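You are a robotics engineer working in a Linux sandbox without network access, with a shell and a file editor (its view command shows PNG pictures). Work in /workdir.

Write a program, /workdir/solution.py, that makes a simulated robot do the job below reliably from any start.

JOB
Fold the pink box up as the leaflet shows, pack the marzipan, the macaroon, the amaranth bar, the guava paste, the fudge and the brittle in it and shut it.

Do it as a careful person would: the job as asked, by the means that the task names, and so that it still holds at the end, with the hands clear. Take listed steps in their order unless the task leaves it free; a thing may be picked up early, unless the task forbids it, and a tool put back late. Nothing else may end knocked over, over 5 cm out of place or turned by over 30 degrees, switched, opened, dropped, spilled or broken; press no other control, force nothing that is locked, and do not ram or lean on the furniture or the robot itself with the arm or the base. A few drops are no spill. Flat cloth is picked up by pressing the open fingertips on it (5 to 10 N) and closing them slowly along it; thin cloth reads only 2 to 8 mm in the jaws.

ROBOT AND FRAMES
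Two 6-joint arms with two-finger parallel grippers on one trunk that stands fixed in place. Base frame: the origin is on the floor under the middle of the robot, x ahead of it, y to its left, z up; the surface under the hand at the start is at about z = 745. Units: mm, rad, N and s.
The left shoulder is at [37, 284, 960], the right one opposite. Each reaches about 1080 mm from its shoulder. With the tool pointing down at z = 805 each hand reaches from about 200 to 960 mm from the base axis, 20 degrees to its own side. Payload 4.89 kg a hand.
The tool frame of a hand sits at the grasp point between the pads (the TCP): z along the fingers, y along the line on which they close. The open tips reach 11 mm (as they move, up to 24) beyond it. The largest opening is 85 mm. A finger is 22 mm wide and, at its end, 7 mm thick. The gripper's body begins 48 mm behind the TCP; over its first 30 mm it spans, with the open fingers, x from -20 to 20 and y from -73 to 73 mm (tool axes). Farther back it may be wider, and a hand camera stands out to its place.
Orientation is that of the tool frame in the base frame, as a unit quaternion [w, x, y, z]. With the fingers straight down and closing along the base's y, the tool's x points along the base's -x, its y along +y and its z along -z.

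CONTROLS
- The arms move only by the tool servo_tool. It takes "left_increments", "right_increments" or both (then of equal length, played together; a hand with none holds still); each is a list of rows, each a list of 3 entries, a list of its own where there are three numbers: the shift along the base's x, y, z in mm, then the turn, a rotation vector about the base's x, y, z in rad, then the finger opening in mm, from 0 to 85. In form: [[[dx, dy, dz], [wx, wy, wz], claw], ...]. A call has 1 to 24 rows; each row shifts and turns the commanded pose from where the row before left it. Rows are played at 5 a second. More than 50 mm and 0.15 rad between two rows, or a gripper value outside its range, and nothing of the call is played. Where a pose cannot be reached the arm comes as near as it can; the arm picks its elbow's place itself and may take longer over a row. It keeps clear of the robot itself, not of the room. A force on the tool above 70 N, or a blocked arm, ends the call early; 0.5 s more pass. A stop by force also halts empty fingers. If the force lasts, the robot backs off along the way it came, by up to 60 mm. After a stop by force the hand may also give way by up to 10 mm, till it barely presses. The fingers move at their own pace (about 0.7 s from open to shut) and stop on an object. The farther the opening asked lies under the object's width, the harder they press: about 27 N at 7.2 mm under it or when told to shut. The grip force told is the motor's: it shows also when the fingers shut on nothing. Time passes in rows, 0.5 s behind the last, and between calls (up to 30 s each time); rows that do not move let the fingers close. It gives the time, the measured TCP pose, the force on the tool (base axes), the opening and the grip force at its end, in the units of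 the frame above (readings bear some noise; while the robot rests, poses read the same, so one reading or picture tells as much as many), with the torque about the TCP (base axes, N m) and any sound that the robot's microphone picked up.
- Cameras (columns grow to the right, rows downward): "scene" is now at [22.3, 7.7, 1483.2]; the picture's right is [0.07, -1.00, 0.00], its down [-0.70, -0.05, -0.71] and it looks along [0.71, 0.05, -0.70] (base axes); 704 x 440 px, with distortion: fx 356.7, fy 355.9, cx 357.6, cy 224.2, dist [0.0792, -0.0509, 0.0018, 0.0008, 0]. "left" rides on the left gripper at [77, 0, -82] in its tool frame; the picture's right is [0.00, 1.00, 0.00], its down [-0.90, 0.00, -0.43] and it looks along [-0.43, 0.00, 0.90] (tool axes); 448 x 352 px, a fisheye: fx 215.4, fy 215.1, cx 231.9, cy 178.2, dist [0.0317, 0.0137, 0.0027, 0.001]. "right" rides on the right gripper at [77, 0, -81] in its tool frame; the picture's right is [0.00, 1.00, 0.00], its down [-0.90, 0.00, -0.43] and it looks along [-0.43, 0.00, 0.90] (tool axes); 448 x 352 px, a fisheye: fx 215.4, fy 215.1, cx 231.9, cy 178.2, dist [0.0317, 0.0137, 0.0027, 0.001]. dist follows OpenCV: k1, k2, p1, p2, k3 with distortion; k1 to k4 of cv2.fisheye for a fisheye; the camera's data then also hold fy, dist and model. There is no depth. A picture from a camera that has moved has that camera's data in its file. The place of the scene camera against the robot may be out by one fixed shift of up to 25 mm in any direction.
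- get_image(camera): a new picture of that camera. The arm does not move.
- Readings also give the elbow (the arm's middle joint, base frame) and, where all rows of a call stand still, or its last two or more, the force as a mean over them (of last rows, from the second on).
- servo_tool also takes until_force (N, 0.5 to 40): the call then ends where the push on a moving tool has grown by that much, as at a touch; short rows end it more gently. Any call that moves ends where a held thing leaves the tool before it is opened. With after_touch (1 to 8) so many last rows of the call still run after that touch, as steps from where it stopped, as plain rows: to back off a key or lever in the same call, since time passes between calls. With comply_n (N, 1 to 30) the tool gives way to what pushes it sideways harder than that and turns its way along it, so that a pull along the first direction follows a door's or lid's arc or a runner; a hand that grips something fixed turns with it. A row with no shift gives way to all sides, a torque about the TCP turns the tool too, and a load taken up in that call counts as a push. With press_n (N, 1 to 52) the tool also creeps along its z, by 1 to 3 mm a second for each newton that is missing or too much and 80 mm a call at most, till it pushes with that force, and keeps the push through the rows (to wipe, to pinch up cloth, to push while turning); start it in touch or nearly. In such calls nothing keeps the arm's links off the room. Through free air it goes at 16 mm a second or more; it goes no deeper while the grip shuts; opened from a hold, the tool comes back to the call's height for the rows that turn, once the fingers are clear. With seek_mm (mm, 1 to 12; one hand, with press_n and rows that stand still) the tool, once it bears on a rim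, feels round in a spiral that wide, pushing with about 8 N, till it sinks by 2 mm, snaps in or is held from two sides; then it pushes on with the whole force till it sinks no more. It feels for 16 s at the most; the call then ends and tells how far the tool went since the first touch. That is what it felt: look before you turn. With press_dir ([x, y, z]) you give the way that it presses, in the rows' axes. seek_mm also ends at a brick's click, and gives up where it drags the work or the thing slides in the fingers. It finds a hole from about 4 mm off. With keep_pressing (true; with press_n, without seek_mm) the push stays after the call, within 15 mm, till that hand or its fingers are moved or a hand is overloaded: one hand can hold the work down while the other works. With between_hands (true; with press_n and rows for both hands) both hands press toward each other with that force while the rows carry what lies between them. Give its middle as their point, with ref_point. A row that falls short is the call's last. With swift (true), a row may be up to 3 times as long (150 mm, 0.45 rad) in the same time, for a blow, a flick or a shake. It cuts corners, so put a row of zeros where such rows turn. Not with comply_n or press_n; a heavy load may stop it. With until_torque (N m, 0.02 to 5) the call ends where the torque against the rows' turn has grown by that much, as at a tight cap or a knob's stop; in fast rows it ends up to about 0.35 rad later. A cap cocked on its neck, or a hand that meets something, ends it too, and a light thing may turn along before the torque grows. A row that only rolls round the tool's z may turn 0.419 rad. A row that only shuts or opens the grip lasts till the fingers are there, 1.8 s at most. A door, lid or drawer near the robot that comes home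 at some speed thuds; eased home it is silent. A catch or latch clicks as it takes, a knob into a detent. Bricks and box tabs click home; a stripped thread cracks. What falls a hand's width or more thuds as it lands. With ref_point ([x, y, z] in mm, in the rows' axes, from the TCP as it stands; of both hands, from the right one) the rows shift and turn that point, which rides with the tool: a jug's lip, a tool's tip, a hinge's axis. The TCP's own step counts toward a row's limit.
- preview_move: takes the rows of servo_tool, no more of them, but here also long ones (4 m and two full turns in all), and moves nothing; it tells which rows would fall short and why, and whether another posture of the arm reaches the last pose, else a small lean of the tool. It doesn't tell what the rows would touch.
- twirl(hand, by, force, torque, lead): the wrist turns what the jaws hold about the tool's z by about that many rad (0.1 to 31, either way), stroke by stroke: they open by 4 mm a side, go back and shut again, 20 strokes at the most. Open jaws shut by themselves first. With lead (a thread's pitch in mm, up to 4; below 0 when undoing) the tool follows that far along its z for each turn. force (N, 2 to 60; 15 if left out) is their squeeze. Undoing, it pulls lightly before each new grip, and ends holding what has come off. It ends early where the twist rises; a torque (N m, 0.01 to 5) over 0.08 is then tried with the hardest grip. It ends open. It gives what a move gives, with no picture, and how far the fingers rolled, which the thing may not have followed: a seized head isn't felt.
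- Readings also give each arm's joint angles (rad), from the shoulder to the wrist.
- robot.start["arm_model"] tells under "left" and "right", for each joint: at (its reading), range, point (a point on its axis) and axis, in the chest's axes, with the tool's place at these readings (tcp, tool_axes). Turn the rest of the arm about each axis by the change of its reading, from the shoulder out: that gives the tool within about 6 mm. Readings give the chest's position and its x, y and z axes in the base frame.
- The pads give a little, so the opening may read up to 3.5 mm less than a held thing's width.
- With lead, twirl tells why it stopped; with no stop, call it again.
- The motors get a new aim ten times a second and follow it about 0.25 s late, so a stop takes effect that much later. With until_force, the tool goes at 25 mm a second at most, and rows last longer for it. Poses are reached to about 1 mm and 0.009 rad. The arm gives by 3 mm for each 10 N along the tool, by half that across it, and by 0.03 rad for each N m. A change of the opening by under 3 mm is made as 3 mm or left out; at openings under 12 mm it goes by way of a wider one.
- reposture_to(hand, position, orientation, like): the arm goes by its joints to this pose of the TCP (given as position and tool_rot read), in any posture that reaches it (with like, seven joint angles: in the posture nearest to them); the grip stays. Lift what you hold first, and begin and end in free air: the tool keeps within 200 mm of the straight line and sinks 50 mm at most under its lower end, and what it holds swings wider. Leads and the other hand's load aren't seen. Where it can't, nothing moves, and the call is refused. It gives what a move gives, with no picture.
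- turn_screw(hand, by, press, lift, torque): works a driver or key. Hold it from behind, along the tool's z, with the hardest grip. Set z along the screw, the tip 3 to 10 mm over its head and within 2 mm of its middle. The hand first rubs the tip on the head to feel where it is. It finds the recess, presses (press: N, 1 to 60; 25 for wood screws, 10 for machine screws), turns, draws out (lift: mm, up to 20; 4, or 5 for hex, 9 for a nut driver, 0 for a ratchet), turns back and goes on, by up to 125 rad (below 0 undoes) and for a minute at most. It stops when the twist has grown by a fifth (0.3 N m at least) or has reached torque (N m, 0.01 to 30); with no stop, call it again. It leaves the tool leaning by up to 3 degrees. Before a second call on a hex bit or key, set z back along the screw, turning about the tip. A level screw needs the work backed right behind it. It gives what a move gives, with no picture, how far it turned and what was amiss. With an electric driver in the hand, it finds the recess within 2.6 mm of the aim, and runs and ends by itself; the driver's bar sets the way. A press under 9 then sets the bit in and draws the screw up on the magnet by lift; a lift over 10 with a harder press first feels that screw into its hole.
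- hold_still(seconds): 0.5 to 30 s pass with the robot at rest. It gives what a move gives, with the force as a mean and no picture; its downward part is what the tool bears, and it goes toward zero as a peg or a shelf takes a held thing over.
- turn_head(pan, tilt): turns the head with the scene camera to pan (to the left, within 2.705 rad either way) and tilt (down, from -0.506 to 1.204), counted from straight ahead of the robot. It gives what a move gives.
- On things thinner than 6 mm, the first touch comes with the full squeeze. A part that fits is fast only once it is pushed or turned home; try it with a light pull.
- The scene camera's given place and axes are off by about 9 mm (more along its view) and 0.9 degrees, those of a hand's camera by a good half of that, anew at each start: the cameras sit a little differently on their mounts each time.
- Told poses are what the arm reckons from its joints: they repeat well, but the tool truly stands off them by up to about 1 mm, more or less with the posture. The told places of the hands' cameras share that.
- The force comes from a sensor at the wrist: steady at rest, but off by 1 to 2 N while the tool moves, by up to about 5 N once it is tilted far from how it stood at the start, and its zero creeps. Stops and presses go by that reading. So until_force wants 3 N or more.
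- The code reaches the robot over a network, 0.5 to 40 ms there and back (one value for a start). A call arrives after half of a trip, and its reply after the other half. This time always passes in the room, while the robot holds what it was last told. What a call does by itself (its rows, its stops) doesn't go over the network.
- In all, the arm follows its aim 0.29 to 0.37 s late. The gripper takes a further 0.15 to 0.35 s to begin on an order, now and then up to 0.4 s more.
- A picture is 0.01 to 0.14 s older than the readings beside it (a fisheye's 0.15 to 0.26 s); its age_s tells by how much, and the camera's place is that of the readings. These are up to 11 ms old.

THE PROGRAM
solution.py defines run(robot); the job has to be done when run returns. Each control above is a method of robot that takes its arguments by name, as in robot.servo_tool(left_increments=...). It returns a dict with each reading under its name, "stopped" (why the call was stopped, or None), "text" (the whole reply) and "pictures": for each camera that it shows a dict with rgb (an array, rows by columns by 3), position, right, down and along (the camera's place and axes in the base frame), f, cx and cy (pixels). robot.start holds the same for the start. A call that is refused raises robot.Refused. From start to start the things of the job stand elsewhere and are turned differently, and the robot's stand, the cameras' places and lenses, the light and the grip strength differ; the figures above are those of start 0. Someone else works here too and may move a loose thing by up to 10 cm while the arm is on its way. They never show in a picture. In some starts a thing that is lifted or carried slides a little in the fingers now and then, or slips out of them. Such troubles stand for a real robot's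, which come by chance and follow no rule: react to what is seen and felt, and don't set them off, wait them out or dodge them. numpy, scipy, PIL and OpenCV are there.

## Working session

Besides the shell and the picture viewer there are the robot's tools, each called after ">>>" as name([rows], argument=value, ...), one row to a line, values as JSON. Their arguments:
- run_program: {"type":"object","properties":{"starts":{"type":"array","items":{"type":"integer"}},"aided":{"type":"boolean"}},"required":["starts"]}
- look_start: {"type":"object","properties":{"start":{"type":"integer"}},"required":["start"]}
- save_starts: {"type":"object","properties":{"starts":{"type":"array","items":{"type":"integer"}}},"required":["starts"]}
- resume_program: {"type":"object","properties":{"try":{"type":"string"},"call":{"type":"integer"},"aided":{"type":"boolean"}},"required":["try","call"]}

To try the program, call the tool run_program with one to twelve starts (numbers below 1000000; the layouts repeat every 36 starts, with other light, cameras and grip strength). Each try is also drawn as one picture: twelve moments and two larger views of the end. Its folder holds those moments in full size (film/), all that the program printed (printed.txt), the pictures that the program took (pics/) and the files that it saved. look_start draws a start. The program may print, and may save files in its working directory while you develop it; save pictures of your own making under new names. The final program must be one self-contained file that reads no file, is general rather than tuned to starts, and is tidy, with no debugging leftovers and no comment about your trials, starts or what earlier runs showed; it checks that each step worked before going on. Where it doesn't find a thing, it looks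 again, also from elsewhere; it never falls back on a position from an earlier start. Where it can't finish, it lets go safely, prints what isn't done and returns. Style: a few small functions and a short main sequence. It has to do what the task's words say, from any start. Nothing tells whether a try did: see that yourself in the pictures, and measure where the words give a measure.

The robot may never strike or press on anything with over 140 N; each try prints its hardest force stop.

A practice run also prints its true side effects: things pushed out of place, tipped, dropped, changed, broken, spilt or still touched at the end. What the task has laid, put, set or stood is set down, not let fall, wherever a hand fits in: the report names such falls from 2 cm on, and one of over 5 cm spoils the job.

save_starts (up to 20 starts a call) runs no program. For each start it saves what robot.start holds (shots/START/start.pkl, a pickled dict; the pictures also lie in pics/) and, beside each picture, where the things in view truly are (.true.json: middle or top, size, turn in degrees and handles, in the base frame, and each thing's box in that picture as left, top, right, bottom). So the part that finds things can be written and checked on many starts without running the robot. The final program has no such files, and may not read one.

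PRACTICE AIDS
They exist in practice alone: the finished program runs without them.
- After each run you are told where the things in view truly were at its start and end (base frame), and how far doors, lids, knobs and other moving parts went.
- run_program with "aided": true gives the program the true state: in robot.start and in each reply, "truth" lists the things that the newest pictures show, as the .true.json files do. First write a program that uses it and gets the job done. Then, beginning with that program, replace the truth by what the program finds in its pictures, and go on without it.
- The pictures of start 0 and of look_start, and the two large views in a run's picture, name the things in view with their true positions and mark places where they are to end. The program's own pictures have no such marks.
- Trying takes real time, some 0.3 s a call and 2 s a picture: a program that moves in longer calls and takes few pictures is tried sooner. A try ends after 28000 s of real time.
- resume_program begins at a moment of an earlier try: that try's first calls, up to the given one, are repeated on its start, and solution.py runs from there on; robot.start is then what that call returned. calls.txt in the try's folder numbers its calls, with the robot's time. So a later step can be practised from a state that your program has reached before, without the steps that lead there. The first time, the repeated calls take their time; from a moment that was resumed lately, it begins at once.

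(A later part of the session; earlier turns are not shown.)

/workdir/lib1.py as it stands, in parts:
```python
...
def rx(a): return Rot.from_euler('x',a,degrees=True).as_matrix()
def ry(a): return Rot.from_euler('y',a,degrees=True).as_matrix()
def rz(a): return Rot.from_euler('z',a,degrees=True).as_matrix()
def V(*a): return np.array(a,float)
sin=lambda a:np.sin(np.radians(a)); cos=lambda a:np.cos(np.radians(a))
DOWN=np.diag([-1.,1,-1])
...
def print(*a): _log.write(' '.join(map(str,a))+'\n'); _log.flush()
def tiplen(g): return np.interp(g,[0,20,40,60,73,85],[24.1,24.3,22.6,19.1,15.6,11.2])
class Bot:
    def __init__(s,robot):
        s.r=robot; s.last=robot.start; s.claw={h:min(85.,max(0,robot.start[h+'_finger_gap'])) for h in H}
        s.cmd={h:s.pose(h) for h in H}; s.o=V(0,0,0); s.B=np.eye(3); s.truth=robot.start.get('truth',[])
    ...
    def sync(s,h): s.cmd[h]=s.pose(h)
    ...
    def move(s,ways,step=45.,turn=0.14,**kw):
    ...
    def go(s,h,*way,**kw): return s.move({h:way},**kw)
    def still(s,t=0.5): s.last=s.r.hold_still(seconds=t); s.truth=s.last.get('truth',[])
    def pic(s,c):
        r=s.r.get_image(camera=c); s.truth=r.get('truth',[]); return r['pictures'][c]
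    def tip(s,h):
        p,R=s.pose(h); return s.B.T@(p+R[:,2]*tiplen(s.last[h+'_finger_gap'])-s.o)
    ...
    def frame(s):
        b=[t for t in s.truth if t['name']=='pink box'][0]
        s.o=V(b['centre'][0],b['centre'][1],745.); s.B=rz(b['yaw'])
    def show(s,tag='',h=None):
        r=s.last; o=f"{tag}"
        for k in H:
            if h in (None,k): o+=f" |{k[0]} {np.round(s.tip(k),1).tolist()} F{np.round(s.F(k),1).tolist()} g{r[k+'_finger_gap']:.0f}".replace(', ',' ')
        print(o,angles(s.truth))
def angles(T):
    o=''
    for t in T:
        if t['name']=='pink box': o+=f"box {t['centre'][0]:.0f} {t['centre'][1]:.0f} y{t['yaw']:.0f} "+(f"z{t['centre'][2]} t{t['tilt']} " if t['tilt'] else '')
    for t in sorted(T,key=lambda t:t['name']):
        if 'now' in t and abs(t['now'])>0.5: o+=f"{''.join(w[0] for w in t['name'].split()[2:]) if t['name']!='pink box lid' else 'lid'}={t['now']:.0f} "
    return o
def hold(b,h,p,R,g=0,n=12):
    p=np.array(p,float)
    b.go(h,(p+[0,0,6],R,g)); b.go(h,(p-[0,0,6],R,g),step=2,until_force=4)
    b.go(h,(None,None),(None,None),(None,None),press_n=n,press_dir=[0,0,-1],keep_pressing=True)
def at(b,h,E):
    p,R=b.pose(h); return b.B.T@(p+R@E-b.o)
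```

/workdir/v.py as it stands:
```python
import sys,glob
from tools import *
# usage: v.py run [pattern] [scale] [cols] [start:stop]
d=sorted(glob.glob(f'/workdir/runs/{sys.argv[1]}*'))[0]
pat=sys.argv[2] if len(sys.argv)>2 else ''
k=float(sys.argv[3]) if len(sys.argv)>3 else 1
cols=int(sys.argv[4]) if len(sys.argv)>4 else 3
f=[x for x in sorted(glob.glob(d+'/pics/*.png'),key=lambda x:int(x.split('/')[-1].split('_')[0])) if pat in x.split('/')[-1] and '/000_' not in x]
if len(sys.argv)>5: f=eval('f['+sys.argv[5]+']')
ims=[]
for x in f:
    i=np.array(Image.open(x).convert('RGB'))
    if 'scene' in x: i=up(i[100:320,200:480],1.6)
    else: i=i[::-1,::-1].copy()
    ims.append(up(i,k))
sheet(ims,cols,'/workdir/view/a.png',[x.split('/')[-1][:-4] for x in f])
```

```bash
cd /workdir; ./L
```

```text
hold |l [-0.8 120.1 150.7] F[-0.1 -0.4 -0.4] g40 |r [-0.1 -9.7 8.9] F[-5.9 -1.9 30.2] g0 box 745 204 y-7 
edge [-135.9   25.9   -0.6] |l [-106.0 25.9 2.4] F[-13.8 2.2 1.8] g63 |r [2.5 -9.9 8.9] F[0.0 -1.9 34.0] g0 box 748 204 y-7 
lifted [-135.    26.3    6.4] |l [-105.1 26.2 9.3] F[-12.1 2.3 -2.1] g62 box 749 204 y-7 ls=8 
lifted [-133.    26.4   13.3] |l [-103.1 26.3 16.3] F[-13.3 3.9 -2.4] g63 box 749 204 y-7 ls=17 
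lifted [-129.6   26.2   22. ] |l [-99.7 26.1 24.9] F[-11.4 3.4 -1.3] g62 box 749 204 y-7 ls=27 
lifted [-126.2   25.9   27.7] |l [-96.3 25.9 30.7] F[-9.6 1.2 0.5] g62 box 749 204 y-7 ls=34 
lifted [-122.4   25.8   32.9] |l [-92.5 25.8 35.9] F[-9.2 1.4 0.3] g62 box 750 204 y-7 ls=41 
released |l [-113.9 24.3 9.2] F[-0.1 0.2 0.2] g60 |r [3.5 -9.7 8.8] F[2.0 -0.8 33.9] g0 box 750 204 y-7 ls=15 
over |l [-45.9 24.3 42.6] F[-4.4 -0.4 2.5] g61 |r [3.5 -9.6 8.8] F[2.8 -0.7 33.5] g0 box 750 204 y-7 ls=106 
free |l [-70.5 23.9 83.0] F[-0.5 0.2 -0.8] g60 |r [3.5 -9.6 8.8] F[2.4 -0.8 33.5] g0 box 750 204 y-7 ls=53 
edge [142.7  25.3   0.6] |l [112.9 25.3 3.7] F[14.0 -0.1 -0.5] g63 |r [2.8 -9.4 8.8] F[0.3 -0.7 34.9] g0 box 749 204 y-7 ls=53 rs=2 
lifted [141.6  25.8   9.1] |l [111.7 25.7 12.1] F[13.2 1.6 -1.8] g63 box 749 204 y-7 ls=53 rs=12 
lifted [139.1  25.9  16.5] |l [109.3 25.8 19.5] F[12.8 1.9 -1.7] g63 box 749 204 y-7 ls=53 rs=20 
lifted [135.5  25.6  24.7] |l [105.6 25.5 27.7] F[10.1 1.8 -0.6] g62 box 748 204 y-7 ls=53 rs=30 
lifted [131.6  25.4  29.8] |l [101.7 25.4 32.8] F[10.4 1.5 0.8] g62 box 748 204 y-7 ls=53 rs=37 
lifted [125.   24.6  33.1] |l [95.2 24.6 35.9] F[0.7 0.2 -1.0] g60 box 748 204 y-7 ls=53 rs=15 
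released |l [117.8 26.0 8.9] F[1.1 0.3 0.0] g60 |r [2.2 -9.2 8.8] F[0.2 -0.5 34.4] g0 box 748 204 y-7 ls=53 rs=15 
over |l [50.7 25.8 40.9] F[5.5 0.6 0.5] g61 |r [2.2 -9.2 8.8] F[-0.3 -0.5 34.4] g0 box 748 204 y-7 ls=53 rs=110 
free |l [73.9 25.5 82.7] F[0.1 0.1 -0.6] g60 |r [2.2 -9.2 8.8] F[0.0 -0.4 34.0] g0 box 748 204 y-7 ls=53 rs=56 
ear over |l [-47.3 91.8 17.7] F[0.3 0.3 -0.5] g0 box 749 204 y-7 lbe=-2 ls=41 rs=56 
ear free |l [-57.8 121.6 77.7] F[0.3 -0.4 -0.7] g0 box 749 204 y-7 lbe=-2 ls=41 rs=56 
ear over |l [46.9 91.3 18.3] F[0.5 0.6 -0.6] g0 box 748 204 y-7 ls=41 rbe=-2 rs=43 
ear free |l [56.8 121.9 78.1] F[0.6 -0.3 -0.7] g0 box 748 204 y-7 ls=41 rbe=-2 rs=43 
end |l [-0.2 120.3 149.9] F[0.1 0.4 -0.8] g0 |r [-0.8 -9.9 8.8] F[-1.0 -1.9 35.0] g0 box 748 204 y-7 lbe=-2 ls=41 rs=43 
```

```bash
cd /workdir; cat > exp.py <<'E'
def run(robot):
    b=Bot(robot); b.frame()
    def fold(s,a0,over,wait=0,Y=35):
        R=rz(-90)@DOWN; g=20; E=V(0,s*g/2,24.3); d=V(-s,0,0); hinge=V(s*91.5,Y,0); up=V(0,0,1)
        def P(a,r=40): return hinge-d*(r*cos(a)+1.5*sin(a))+up*(1.5+r*sin(a)-1.5*cos(a))
        R=rz(-90)@DOWN; g=0; E=V(0,-s*5,24.1)
        b.go('left',(P(a0-25)-d*12+up*70,R,g,E),(P(a0-25)-d*12,R,g,E))
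        b.go('left',*[(P(a),R,g,E) for a in np.linspace(a0-15,over,18)],*W); b.show(f'over {over}','left')
        if wait: b.still(wait); b.show('waited','left')
        b.go('left',*[(P(a),R,g,E) for a in np.linspace(over,over*0.5-15,12)],(P(over*.5-15)-d*15,R,g,E)); b.show('back','left')
        b.still(10); b.show('10 s','left')
        b.go('left',(P(over*.5-15)-d*15+up*70,R,g,E))
    fold(-1,41,110); fold(-1,50,110); fold(-1,50,110,25); fold(-1,50,140); fold(-1,60,160); fold(-1,70,175); fold(-1,70,175,20)
    b.pic('right'); b.pic('left'); b.pic('scene'); b.show('end')
E
cat lib1.py steps.py exp.py > solution.py
```

```text
(no output)
```

>>> resume_program(try="012_start0", call=44, aided=true)

```text
start 0: the program ran to its end; ended at 269 s after 40 calls; force stops 0; side effects: sweets box is still touched; picture: runs/013_start0/film.png
truly, at the start (base frame, mm): pink box middle [745.0, 204.0, 746.0], turned -7.0 degrees; marzipan middle [713.0, -93.0, 762.0], turned 10.0 degrees; pink box inside top [746.0, 206.0, 748.0], turned -7.0 degrees; macaroon middle [720.0, -164.0, 764.0], turned 3.0 degrees; amaranth bar middle [791.0, -85.0, 763.0], turned 12.0 degrees; guava paste middle [798.0, -157.0, 763.0], turned 10.0 degrees; fudge middle [868.0, -77.0, 763.0], turned 3.0 degrees; brittle middle [875.0, -149.0, 762.0], turned 12.0 degrees; pink box left side middle [630.0, 218.0, 746.0], turned to 0.0 degrees (shut 90.0, open 0.0); pink box left front ear middle [615.0, 96.0, 746.0], turned to -0.0 degrees (shut 90.0, open 0.0); pink box front wall middle [731.0, 83.0, 746.0], turned to -0.0 degrees (shut 90.0, open 0.0); pink box left back ear middle [644.0, 338.0, 746.0], turned to 0.0 degrees (shut 90.0, open 0.0); pink box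 wall top middle [728.0, 55.0, 746.0], turned to -0.0 degrees (shut 90.0, open 0.0); pink box inner wall middle [724.0, 27.0, 746.0], turned to 0.0 degrees (shut 90.0, open 0.0); pink box back wall middle [760.0, 325.0, 746.0], turned to -0.0 degrees (shut 90.0, open 0.0); pink box right side middle [861.0, 190.0, 746.0], turned to 0.0 degrees (shut 90.0, open 0.0)
truly, at the end (base frame, mm): pink box middle [749.0, 204.0, 746.0], turned -7.0 degrees; marzipan middle [713.0, -93.0, 762.0], turned 10.0 degrees; pink box inside top [750.0, 206.0, 748.0], turned -7.0 degrees; macaroon middle [720.0, -164.0, 764.0], turned 3.0 degrees; amaranth bar middle [791.0, -85.0, 763.0], turned 12.0 degrees; guava paste middle [798.0, -157.0, 763.0], turned 10.0 degrees; pink box left side middle [661.0, 215.0, 771.0], turned to 96.2 degrees (shut 90.0, open 0.0); pink box front wall middle [735.0, 84.0, 747.0], turned to 0.0 degrees (shut 90.0, open 0.0); pink box right side middle [859.0, 191.0, 764.0], turned to 42.8 degrees (shut 90.0, open 0.0); pink box wall top middle [731.0, 55.0, 747.0], turned to -0.0 degrees (shut 90.0, open 0.0); pink box left back ear middle [656.0, 330.0, 773.0], turned to -44.5 degrees (shut 90.0, open 0.0); pink box left front ear middle [627.0, 104.0, 774.0], turned to -44.5 degrees (shut 90.0, open 0.0); pink box back wall middle [764.0, 325.0, 747.0], turned to 0.2 degrees (shut 90.0, open 0.0); pink box right front ear middle [844.0, 70.0, 763.0], turned to 0.0 degrees (shut 90.0, open 0.0); pink box inner wall middle [728.0, 28.0, 747.0], turned to -0.0 degrees (shut 90.0, open 0.0); pink box right back ear middle [874.0, 312.0, 763.0], turned to -1.3 degrees (shut 90.0, open 0.0)
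truly, parts that move: pink box left side turns from 90 (shut) to 0 (open) degrees: 0 at the start, 0 to 160.6 on the way, 96.2 at the end; pink box left front ear turns from 90 (shut) to 0 (open) degrees: -0 at the start, -77.8 to 0.1 on the way, -44.5 at the end; pink box front wall turns from 90 (shut) to 0 (open) degrees: -0 at the start, -0 to -0 on the way, 0 at the end; pink box left back ear turns from 90 (shut) to 0 (open) degrees: 0 at the start, -77.7 to 0 on the way, -44.5 at the end; pink box wall top turns from 90 (shut) to 0 (open) degrees: -0 at the start, -0 to -0 on the way, -0 at the end; pink box inner wall turns from 90 (shut) to 0 (open) degrees: 0 at the start, 0 to 0 on the way, -0 at the end; pink box back wall turns from 90 (shut) to 0 (open) degrees: -0 at the start, -0 to 0.3 on the way, 0.2 at the end; pink box right side turns from 90 (shut) to 0 (open) degrees: 0 at the start, 0 to 109.9 on the way, 42.8 at the end
```

```bash
cd /workdir; ./L
```

```text
over 110 |l [-85.4 35.1 39.9] F[-3.9 1.1 -0.9] g0 box 748 204 y-7 lbe=-1 ls=112 rs=43 
back |l [-142.7 35.2 26.1] F[0.0 -0.1 0.5] g0 box 748 204 y-7 lbe=-1 ls=59 rs=43 
10 s |l [-142.7 35.2 26.1] F[0.0 -0.1 0.4] g0 box 748 204 y-7 lbe=-1 ls=59 rs=43 
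over 110 |l [-85.1 34.7 39.7] F[-3.8 1.6 -0.1] g0 box 749 204 y-7 lbe=-1 ls=112 rs=43 
back |l [-143.4 34.7 26.1] F[0.6 0.1 -0.2] g0 box 749 204 y-7 lbe=-1 ls=62 rs=43 
10 s |l [-143.5 34.4 26.0] F[0.6 -0.0 -0.3] g0 box 749 204 y-7 lbe=-1 ls=62 rs=43 
over 110 |l [-85.4 34.4 40.1] F[-3.8 0.6 -0.3] g0 box 749 204 y-7 lbe=-1 ls=112 rs=43 
waited |l [-85.1 34.4 40.2] F[-2.7 0.9 -0.3] g0 box 749 204 y-7 lbe=-1 ls=112 rs=43 
back |l [-142.7 34.4 26.8] F[0.7 0.3 -0.5] g0 box 749 204 y-7 lbe=-1 ls=66 rs=43 
10 s |l [-142.7 34.3 26.8] F[0.7 0.2 -0.6] g0 box 749 204 y-7 lbe=-1 ls=66 rs=43 
over 140 |l [-68.3 34.4 29.9] F[-4.7 0.1 1.3] g0 box 749 204 y-7 lbe=-2 lfe=-2 ls=135 rs=43 
back |l [-135.9 34.4 34.1] F[0.3 0.0 -0.4] g0 box 749 204 y-7 lbe=-1 lfe=-1 ls=73 rs=43 
10 s |l [-135.9 34.4 34.2] F[0.3 0.0 -0.2] g0 box 749 204 y-7 lbe=-1 lfe=-1 ls=73 rs=43 
over 160 |l [-61.4 33.9 22.5] F[-9.6 1.0 10.8] g0 box 749 204 y-7 lbe=-29 lfe=-29 ls=147 rs=43 
back |l [-129.4 34.0 37.2] F[1.3 -0.1 -1.1] g0 box 749 204 y-7 lbe=-11 lfe=-11 ls=81 rs=43 
10 s |l [-129.6 33.8 37.6] F[1.4 -0.1 -0.9] g0 box 749 205 y-7 lbe=-11 lfe=-11 ls=81 rs=43 
over 175 |l [-57.0 34.0 14.5] F[-5.7 0.7 17.0] g0 box 749 204 y-7 lbe=-76 lfe=-76 ls=160 rs=43 
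back |l [-124.6 33.9 39.5] F[0.6 0.2 -1.1] g0 box 749 204 y-7 lbe=-36 lfe=-36 ls=88 rs=43 
10 s |l [-124.7 34.0 39.5] F[0.9 0.0 -1.1] g0 box 749 205 y-7 lbe=-36 lfe=-36 ls=88 rs=43 
over 175 |l [-56.7 33.9 14.6] F[-6.1 0.8 16.1] g0 box 749 205 y-7 lbe=-77 lfe=-77 ls=160 rs=43 
waited |l [-56.5 33.8 14.6] F[-5.4 0.4 15.9] g0 box 750 204 y-7 lbe=-78 lfe=-78 ls=161 rs=43 
back |l [-124.7 33.9 40.7] F[0.3 0.2 -0.6] g0 box 750 204 y-7 lbe=-44 lfe=-44 ls=96 rs=43 
10 s |l [-124.7 33.8 40.7] F[0.1 0.2 -0.7] g0 box 749 204 y-7 lbe=-44 lfe=-44 ls=96 rs=43 
end |l [-125.3 33.5 109.9] F[0.1 -0.1 -0.7] g0 |r [0.7 -8.9 9.1] F[3.2 2.0 34.7] g0 box 749 204 y-7 lbe=-44 lfe=-44 ls=96 rbe=-1 rs=43 
```

```bash
cd /workdir
python3 - <<'E'
s=open('lib1.py').read()
s=s.replace("s.r=robot;","s.r=robot; s.n=0;")
s=s.replace("print(o,angles(s.truth))","print(f\"[{r['t']}]\",o,angles(s.truth))")
s=s.replace("def at(b,h,E):","def unhold(b,h,up=60):\n    b.sync(h); b.go(h,(b.tip(h)+V(0,0,up),None))\ndef at(b,h,E):")
s=s.replace("b.go(h,(None,None),(None,None),(None,None),press_n","b.go(h,*[(None,None)]*5,press_n")
open('lib1.py','w').write(s)
E
cat > steps.py <<'E'
W=[(None,None)]*2
UP=V(0,0,1); EX=V(1,0,0); EY=V(0,1,0)
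def pad(g,s): return V(0,s*g/2,tiplen(g))
def pressing(b,h,way,n,d,step=2.0,**kw):
    return b.go(h,*way,step=step,press_n=n,press_dir=(b.B@np.array(d,float)).tolist(),**kw)
def lift_edge(b,h,hinge,d,r,R,g,E,n,top,rise=2.0,parts=2):
    p=hinge-d*(r+7)
    b.go(h,(p+UP*30,R,g,E),(p+UP*6,R,g,E)); b.go(h,(p-UP*4,R,g,E),step=2,until_force=4)
    p[2]=at(b,h,E)[2]
    b.go(h,(p+d*5,R,g,E),step=3)
    pressing(b,h,[(None,None)]*10,n,d); b.show('edge '+str(at(b,h,E).round(1)),h)
    p0=p+d*5
    angs=np.linspace(0,top,int(np.radians(top)*r/rise)+1)[1:]
    for part in np.array_split(angs,parts):
        pressing(b,h,[(p0+d*r*(1-cos(a))+UP*r*sin(a),R,g,E) for a in part],n,d,step=10); b.show('lifted '+str(at(b,h,E).round(1)),h)
    b.sync(h)
def side(b,s,Y=30,over=148,wait=20):
    R=ry(5*s)@rz(-90)@DOWN; g=60; E=pad(g,s); d=-s*EX; hinge=V(s*91.5,Y,0)
    b.go('left',(hinge-d*55+UP*80,R,g,E))
    lift_edge(b,'left',hinge,d,47.8,R,g,E,15,42)
    b.go('left',(hinge-d*45+UP*38,R,g,E),(hinge-d*58+UP*35,R,g,E),step=10)
    g=30; E=pad(g,s)
    b.go('left',(hinge-d*58+UP*35,R,g,E),*W,(hinge-d*56+UP*3,R,g,E),step=10); b.show('released','left')
    way=[(hinge-d*(47.8*cos(a)+1.5*sin(a))+UP*(47.8*sin(a)-10),R,g,E) for a in np.arange(16,83,6.)]
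    P=lambda a:(hinge-d*(39*cos(a)+1.5*sin(a))+UP*(1.5+39*sin(a)-1.5*cos(a)),R,g,E)
    b.go('left',*way,*[P(a) for a in np.linspace(88,over,10)],*W); b.show('over','left')
    b.still(wait); b.show('held','left')
    b.go('left',*[P(a) for a in np.linspace(over,80,8)],(hinge-d*22+UP*40,R,g,E),(hinge-d*22+UP*85,R,g,E),step=15); b.show('free','left')
def ear(b,h,sx,sy,R,phi=84,over=155,r=44,hgt=24):
    u=V(sx*cos(phi),0,sin(phi)); n=V(sx*sin(phi),0,-cos(phi)); c=V(sx*91.5,sy*93.2,1.5)+u*hgt
    def P(a):
        e=sy*cos(a)*EY-sin(a)*n; m=cos(a)*n+sy*sin(a)*EY
        off=1.5+11*abs(m@R[:,0])+9*abs(m@R[:,1])
        return (c+e*r+m*off,R,0)
    p=P(-25)[0]
    b.go(h,(p+UP*60,R,0),(p,R,0))
    b.go(h,*[P(a) for a in np.linspace(-15,over,21)],*W); b.show('ear over',h)
    p=P(55)[0]
    b.go(h,*[P(a) for a in np.linspace(over,55,7)],(p+UP*60,R,0)); b.show('ear free',h)
def chain(f1,f2,f3,r,off=1.5):
    """point on the inner wall's outer face, and its outward normal"""
    d=lambda a:V(0,-cos(a),sin(a)); n=lambda a:V(0,-sin(a),-cos(a))
    return V(0,-96.6,1.5)+d(f1)*50.2+d(f1+f2)*6.6+d(f1+f2+f3)*r+n(f1+f2+f3)*off
def front_up(b):
    R=rx(5)@DOWN; g=60; E=pad(g,-1); hinge=V(0,-96.6,0)
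    b.go('right',(hinge-EY*110+UP*90,R,g,E))
    lift_edge(b,'right',hinge,EY,103,R,g,E,7,40,rise=3.5,parts=4)
    p=at(b,'right',E)
    b.go('right',(p-EY*10+UP*5,R,g,E),(V(0,-215,p[2]),R,g,E),(V(0,-212,4),R,g,E),step=12); b.show('released','right')
    way=[(chain(a,4,4,46)-UP*14,R,g,E) for a in np.arange(8,86,5.)]
    b.go('right',*way,*W); b.show('up','right')
    b.go('right',*way[::-2][:6],(V(0,-215,60),R,g,E)); b.show('back','right')
def front_roll(b):
    R=DOWN; g=85
    back=V(0,g/2+7,tiplen(g)); E=pad(g,1)
    b.go('right',(V(0,-215,110),R,g,back),(V(0,-200,45),R,g,back))
    b.go('right',*[(chain(a,4,4,46)-UP*14,R,g,back) for a in np.arange(40,86,5.)],*W); b.show('up','right')
    for t in range(15,181,15):
        Et=back+(E-back)*np.clip((t-60)/60,0,1)
        b.go('right',(chain(90,t/2,t/2,36),R,g,Et),*W,step=5); b.show(f'roll {t}','right')
        if t in (45,90,135): b.pic('left')
        if t==150: break
E
cat > exp.py <<'E'
def run(robot):
    b=Bot(robot); b.frame()
    RH=rx(35)@rz(90)@DOWN
    b.move({'left':[([0,120,150],rz(-90)@DOWN,40)],'right':[([0,-150,200],RH,0),([0,-10,50],RH,0)]})
    hold(b,'right',[0,-10,9],RH,0,35); b.show('hold')
    side(b,-1); b.frame()
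    side(b,1); b.frame()
    ear(b,'left',-1,1,rz(-90)@DOWN); ear(b,'left',1,1,rz(-90)@DOWN)
    RL=rx(-25)@rz(-90)@DOWN
    b.go('left',([0,60,110],RL,0))
    unhold(b,'right',90); b.go('right',([0,-130,110],rx(22)@rz(90)@DOWN,0))
    b.go('left',([0,45,40],RL,0)); hold(b,'left',[0,45,8],RL,0,25); b.frame()
    ear(b,'right',-1,-1,rx(22)@rz(90)@DOWN); ear(b,'right',1,-1,rx(22)@rz(90)@DOWN)
    b.pic('right'); b.pic('left'); b.pic('scene'); b.show('ears')
    front_up(b)
    front_roll(b)
    b.pic('right'); b.pic('left'); b.pic('scene'); b.show('end')
E
cat lib1.py steps.py exp.py > solution.py
```

```text
(no output)
```

>>> run_program(starts=[0], aided=true)

```text
start 0: the program ran to its end; ended at 201 s after 80 calls; force stops 0; side effects: sweets box is still touched; picture: runs/014_start0/film.png
truly, at the start (base frame, mm): pink box middle [745.0, 204.0, 746.0], turned -7.0 degrees; marzipan middle [713.0, -93.0, 762.0], turned 10.0 degrees; pink box inside top [746.0, 206.0, 748.0], turned -7.0 degrees; macaroon middle [720.0, -164.0, 764.0], turned 3.0 degrees; amaranth bar middle [791.0, -85.0, 763.0], turned 12.0 degrees; guava paste middle [798.0, -157.0, 763.0], turned 10.0 degrees; fudge middle [868.0, -77.0, 763.0], turned 3.0 degrees; brittle middle [875.0, -149.0, 762.0], turned 12.0 degrees; pink box left side middle [630.0, 218.0, 746.0], turned to 0.0 degrees (shut 90.0, open 0.0); pink box left front ear middle [615.0, 96.0, 746.0], turned to -0.0 degrees (shut 90.0, open 0.0); pink box front wall middle [731.0, 83.0, 746.0], turned to -0.0 degrees (shut 90.0, open 0.0); pink box left back ear middle [644.0, 338.0, 746.0], turned to 0.0 degrees (shut 90.0, open 0.0); pink box wall top middle [728.0, 55.0, 746.0],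 turned to -0.0 degrees (shut 90.0, open 0.0); pink box inner wall middle [724.0, 27.0, 746.0], turned to 0.0 degrees (shut 90.0, open 0.0); pink box back wall middle [760.0, 325.0, 746.0], turned to -0.0 degrees (shut 90.0, open 0.0); pink box right side middle [861.0, 190.0, 746.0], turned to 0.0 degrees (shut 90.0, open 0.0)
truly, at the end (base frame, mm): pink box middle [749.0, 205.0, 746.0], turned -8.0 degrees; marzipan middle [713.0, -93.0, 762.0], turned 10.0 degrees; pink box inside top [749.0, 207.0, 748.0], turned -8.0 degrees; macaroon middle [720.0, -164.0, 764.0], turned 3.0 degrees; amaranth bar middle [791.0, -85.0, 763.0], turned 12.0 degrees; guava paste middle [798.0, -157.0, 763.0], turned 10.0 degrees; fudge middle [868.0, -77.0, 763.0], turned 3.0 degrees; brittle middle [875.0, -149.0, 762.0], turned 12.0 degrees; pink box front wall middle [732.0, 84.0, 747.0], turned to 0.3 degrees (shut 90.0, open 0.0); pink box wall top middle [728.0, 56.0, 747.0], turned to 0.3 degrees (shut 90.0, open 0.0); pink box right front ear middle [803.0, 98.0, 777.0], turned to 78.9 degrees (shut 90.0, open 0.0); pink box back wall middle [766.0, 326.0, 747.0], turned to 0.3 degrees (shut 90.0, open 0.0); pink box inner wall middle [725.0, 29.0, 747.0], turned to 0.5 degrees (shut 90.0, open 0.0); pink box right back ear middle [831.0, 293.0, 776.0], turned to 78.6 degrees (shut 90.0, open 0.0); pink box right side middle [844.0, 192.0, 771.0], turned to 79.1 degrees (shut 90.0, open 0.0); pink box left front ear middle [617.0, 100.0, 749.0], turned to -0.3 degrees (shut 90.0, open 0.0)
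truly, parts that move: pink box left side turns from 90 (shut) to 0 (open) degrees: 0 at the start, 0 to 18.8 on the way, 6.1 at the end; pink box left front ear turns from 90 (shut) to 0 (open) degrees: -0 at the start, -0.4 to -0 on the way, -0.3 at the end; pink box front wall turns from 90 (shut) to 0 (open) degrees: -0 at the start, -0 to 10.1 on the way, 0.3 at the end; pink box left back ear turns from 90 (shut) to 0 (open) degrees: 0 at the start, 0 to 0.1 on the way, 0.1 at the end; pink box wall top turns from 90 (shut) to 0 (open) degrees: -0 at the start, -0 to 7.5 on the way, 0.3 at the end; pink box inner wall turns from 90 (shut) to 0 (open) degrees: 0 at the start, 0 to 6.7 on the way, 0.5 at the end; pink box back wall turns from 90 (shut) to 0 (open) degrees: -0 at the start, -0 to 0.3 on the way, 0.3 at the end; pink box right side turns from 90 (shut) to 0 (open) degrees: 0 at the start, 0 to 138.4 on the way, 79.1 at the end
```

```bash
cd /workdir; ./L; python3 v.py 014 '' 1 3
```

```text
[8.5] hold |l [-0.8 120.0 150.7] F[-0.2 -0.3 -0.5] g40 |r [-0.2 -9.8 8.9] F[-6.6 -4.3 34.2] g0 box 746 204 y-7 
[17.8] edge [-136.1   31.    -0.6] |l [-106.3 30.9 2.4] F[-13.8 4.1 2.1] g63 box 748 204 y-7 
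[20.3] lifted [-132.6   31.    15.5] |l [-102.7 31.0 18.5] F[-12.9 4.3 -2.0] g63 box 749 204 y-7 ls=19 
[22.6] lifted [-117.7   30.    31.2] |l [-87.9 30.0 34.0] F[-1.1 0.9 -0.2] g60 box 749 204 y-7 ls=8 
[26.5] released |l [-132.4 30.4 5.0] F[-0.1 0.6 0.1] g30 box 749 204 y-7 ls=8 
[32.0] over |l [-43.8 30.0 25.1] F[-0.8 -0.3 -0.4] g30 box 749 204 y-7 ls=8 
[52.5] held |l [-43.8 30.0 25.1] F[-0.6 -0.3 -0.5] g30 box 749 204 y-7 ls=8 
[55.6] free |l [-98.6 29.4 86.7] F[-0.6 -0.1 -1.3] g30 box 749 204 y-7 ls=8 
[64.7] edge [1.389e+02 3.080e+01 1.000e-01] |l [109.0 30.8 3.1] F[13.9 -0.0 -0.2] g63 box 749 204 y-7 ls=8 rs=1 
[67.2] lifted [135.   30.9  17.2] |l [105.1 31.0 20.1] F[12.5 1.0 -1.9] g62 box 749 204 y-7 ls=8 rs=21 
[69.5] lifted [114.8  30.2  31.2] |l [84.9 30.2 33.9] F[0.8 0.4 -0.5] g60 box 749 204 y-7 ls=8 rs=7 
[73.5] released |l [132.7 30.1 3.9] F[0.9 0.4 0.5] g30 box 749 204 y-7 ls=8 rs=7 
[79.0] over |l [45.8 30.1 29.2] F[3.7 0.3 7.3] g31 box 748 204 y-7 ls=8 rbe=-5 rfe=-5 rs=138 
[99.5] held |l [45.5 30.3 28.8] F[3.1 0.6 7.0] g31 box 748 205 y-7 ls=8 rbe=-8 rfe=-8 rs=138 
[102.6] free |l [98.6 30.1 86.4] F[0.2 0.0 -0.4] g30 box 748 205 y-7 ls=8 rbe=-1 rfe=-1 rs=82 
[110.2] ear over |l [-63.4 59.6 29.0] F[0.7 0.3 -1.2] g0 box 748 205 y-7 ls=8 rfe=-1 rs=82 
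[112.7] ear free |l [-67.8 131.2 87.9] F[0.3 0.8 -1.2] g0 box 748 205 y-7 ls=8 rfe=-1 rs=82 
[120.3] ear over |l [62.4 59.4 28.5] F[-0.3 -0.3 -0.1] g0 box 748 205 y-7 ls=8 rbe=151 rfe=-1 rs=78 
[122.8] ear free |l [66.2 131.1 87.6] F[0.3 0.4 -1.5] g0 box 748 205 y-7 ls=8 rbe=79 rfe=-1 rs=77 
[141.5] ear over |r [-66.3 -59.8 8.7] F[1.5 1.3 0.4] g0 box 749 204 y-7 ls=6 rbe=79 rs=77 
[144.1] ear free |r [-69.3 -131.6 68.2] F[1.1 1.6 0.3] g0 box 749 204 y-7 ls=6 rbe=79 rs=77 
[151.5] ear over |r [60.5 -60.2 9.7] F[0.4 1.5 0.8] g0 box 748 205 y-8 ls=6 rbe=79 rfe=151 rs=79 
[154.0] ear free |r [64.6 -132.4 68.4] F[0.8 1.9 0.1] g0 box 748 205 y-8 ls=6 rbe=79 rfe=79 rs=79 
[154.0] ears |l [-0.6 47.2 6.2] F[-5.2 -1.4 24.0] g0 |r [64.6 -132.4 68.4] F[0.8 1.9 0.1] g0 box 748 205 y-8 ls=6 rbe=79 rfe=79 rs=79 
[163.6] edge [   0.5 -199.2    0. ] |r [0.3 -169.4 3.5] F[0.2 -6.5 7.9] g62 box 748 205 y-8 rbe=79 rfe=79 rs=79 
[165.3] lifted [   0.4 -198.2   12.7] |r [0.2 -168.4 16.2] F[2.7 -5.3 -0.1] g62 box 748 205 y-8 fw=4 iw=3 ls=6 rbe=79 rfe=79 rs=79 wt=3 
[167.1] lifted [   0.4 -193.8   30.6] |r [0.2 -164.1 34.1] F[2.0 -4.2 -0.1] g62 box 749 205 y-8 fw=10 iw=7 ls=6 rbe=79 rfe=79 rs=79 wt=8 
[168.8] lifted [-1.000e-01 -1.857e+02  4.690e+01] |r [-0.4 -155.9 50.2] F[0.4 0.7 -0.1] g60 box 749 205 y-8 ls=6 rbe=79 rfe=79 rs=79 
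[170.5] lifted [ 1.000e-01 -1.646e+02  6.240e+01] |r [-0.1 -134.8 65.7] F[0.6 0.1 0.2] g60 box 749 205 y-8 ls=6 rbe=79 rfe=79 rs=79 
[173.2] released |r [-0.2 -182.5 7.1] F[0.6 0.6 0.2] g60 box 749 205 y-8 ls=6 rbe=79 rfe=79 rs=79 
[177.5] up |r [-0.3 -74.3 92.4] F[0.1 0.5 -0.3] g60 box 749 205 y-8 ls=6 rbe=79 rfe=79 rs=79 
[179.6] back |r [-0.5 -185.0 62.5] F[-0.3 1.2 0.0] g60 box 749 205 y-8 ls=6 rbe=79 rfe=79 rs=79 
[184.2] up |r [-0.3 -149.9 90.1] F[-0.3 -0.1 0.2] g85 box 749 205 y-8 ls=6 rbe=79 rfe=79 rs=79 
[185.9] roll 15 |r [-0.3 -138.2 93.7] F[-0.4 -0.2 0.0] g85 box 749 205 y-8 ls=6 rbe=79 rfe=79 rs=79 
[187.6] roll 30 |r [0.3 -128.5 89.9] F[-0.3 0.1 -0.1] g85 box 749 205 y-8 ls=6 rbe=79 rfe=79 rs=79 
[189.3] roll 45 |r [-0.1 -119.5 84.3] F[0.2 0.0 0.3] g85 box 749 205 y-8 ls=6 rbe=79 rfe=79 rs=79 
[191.0] roll 60 |r [-0.2 -112.4 76.7] F[-0.2 -0.2 -0.2] g85 box 749 205 y-8 ls=6 rbe=79 rfe=79 rs=79 
[192.7] roll 75 |r [-0.1 -106.5 67.6] F[-0.2 -0.1 0.3] g85 box 749 205 y-8 ls=6 rbe=79 rfe=79 rs=79 
[194.4] roll 90 |r [0.5 -102.1 57.5] F[-0.1 0.5 0.5] g85 box 749 205 y-8 ls=6 rbe=79 rfe=79 rs=79 
[196.2] roll 105 |r [-0.0 -100.9 47.7] F[-0.1 -0.0 0.1] g85 box 749 205 y-8 rbe=79 rfe=79 rs=79 
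[197.7] roll 120 |r [0.7 -101.9 38.6] F[-0.3 0.2 0.6] g85 box 749 205 y-8 rbe=79 rfe=79 rs=79 
[199.2] roll 135 |r [0.4 -107.0 30.1] F[-0.2 0.5 0.0] g85 box 749 205 y-8 rbe=79 rfe=79 rs=79 
[200.7] roll 150 |r [0.0 -113.6 23.2] F[0.0 0.6 0.0] g85 box 749 205 y-8 rbe=79 rfe=79 rs=79 
[200.7] end |l [0.7 47.5 6.4] F[-3.8 -0.2 24.2] g0 |r [0.0 -113.6 23.2] F[0.0 0.6 0.0] g85 box 749 205 y-8 rbe=79 rfe=79 rs=79 
```

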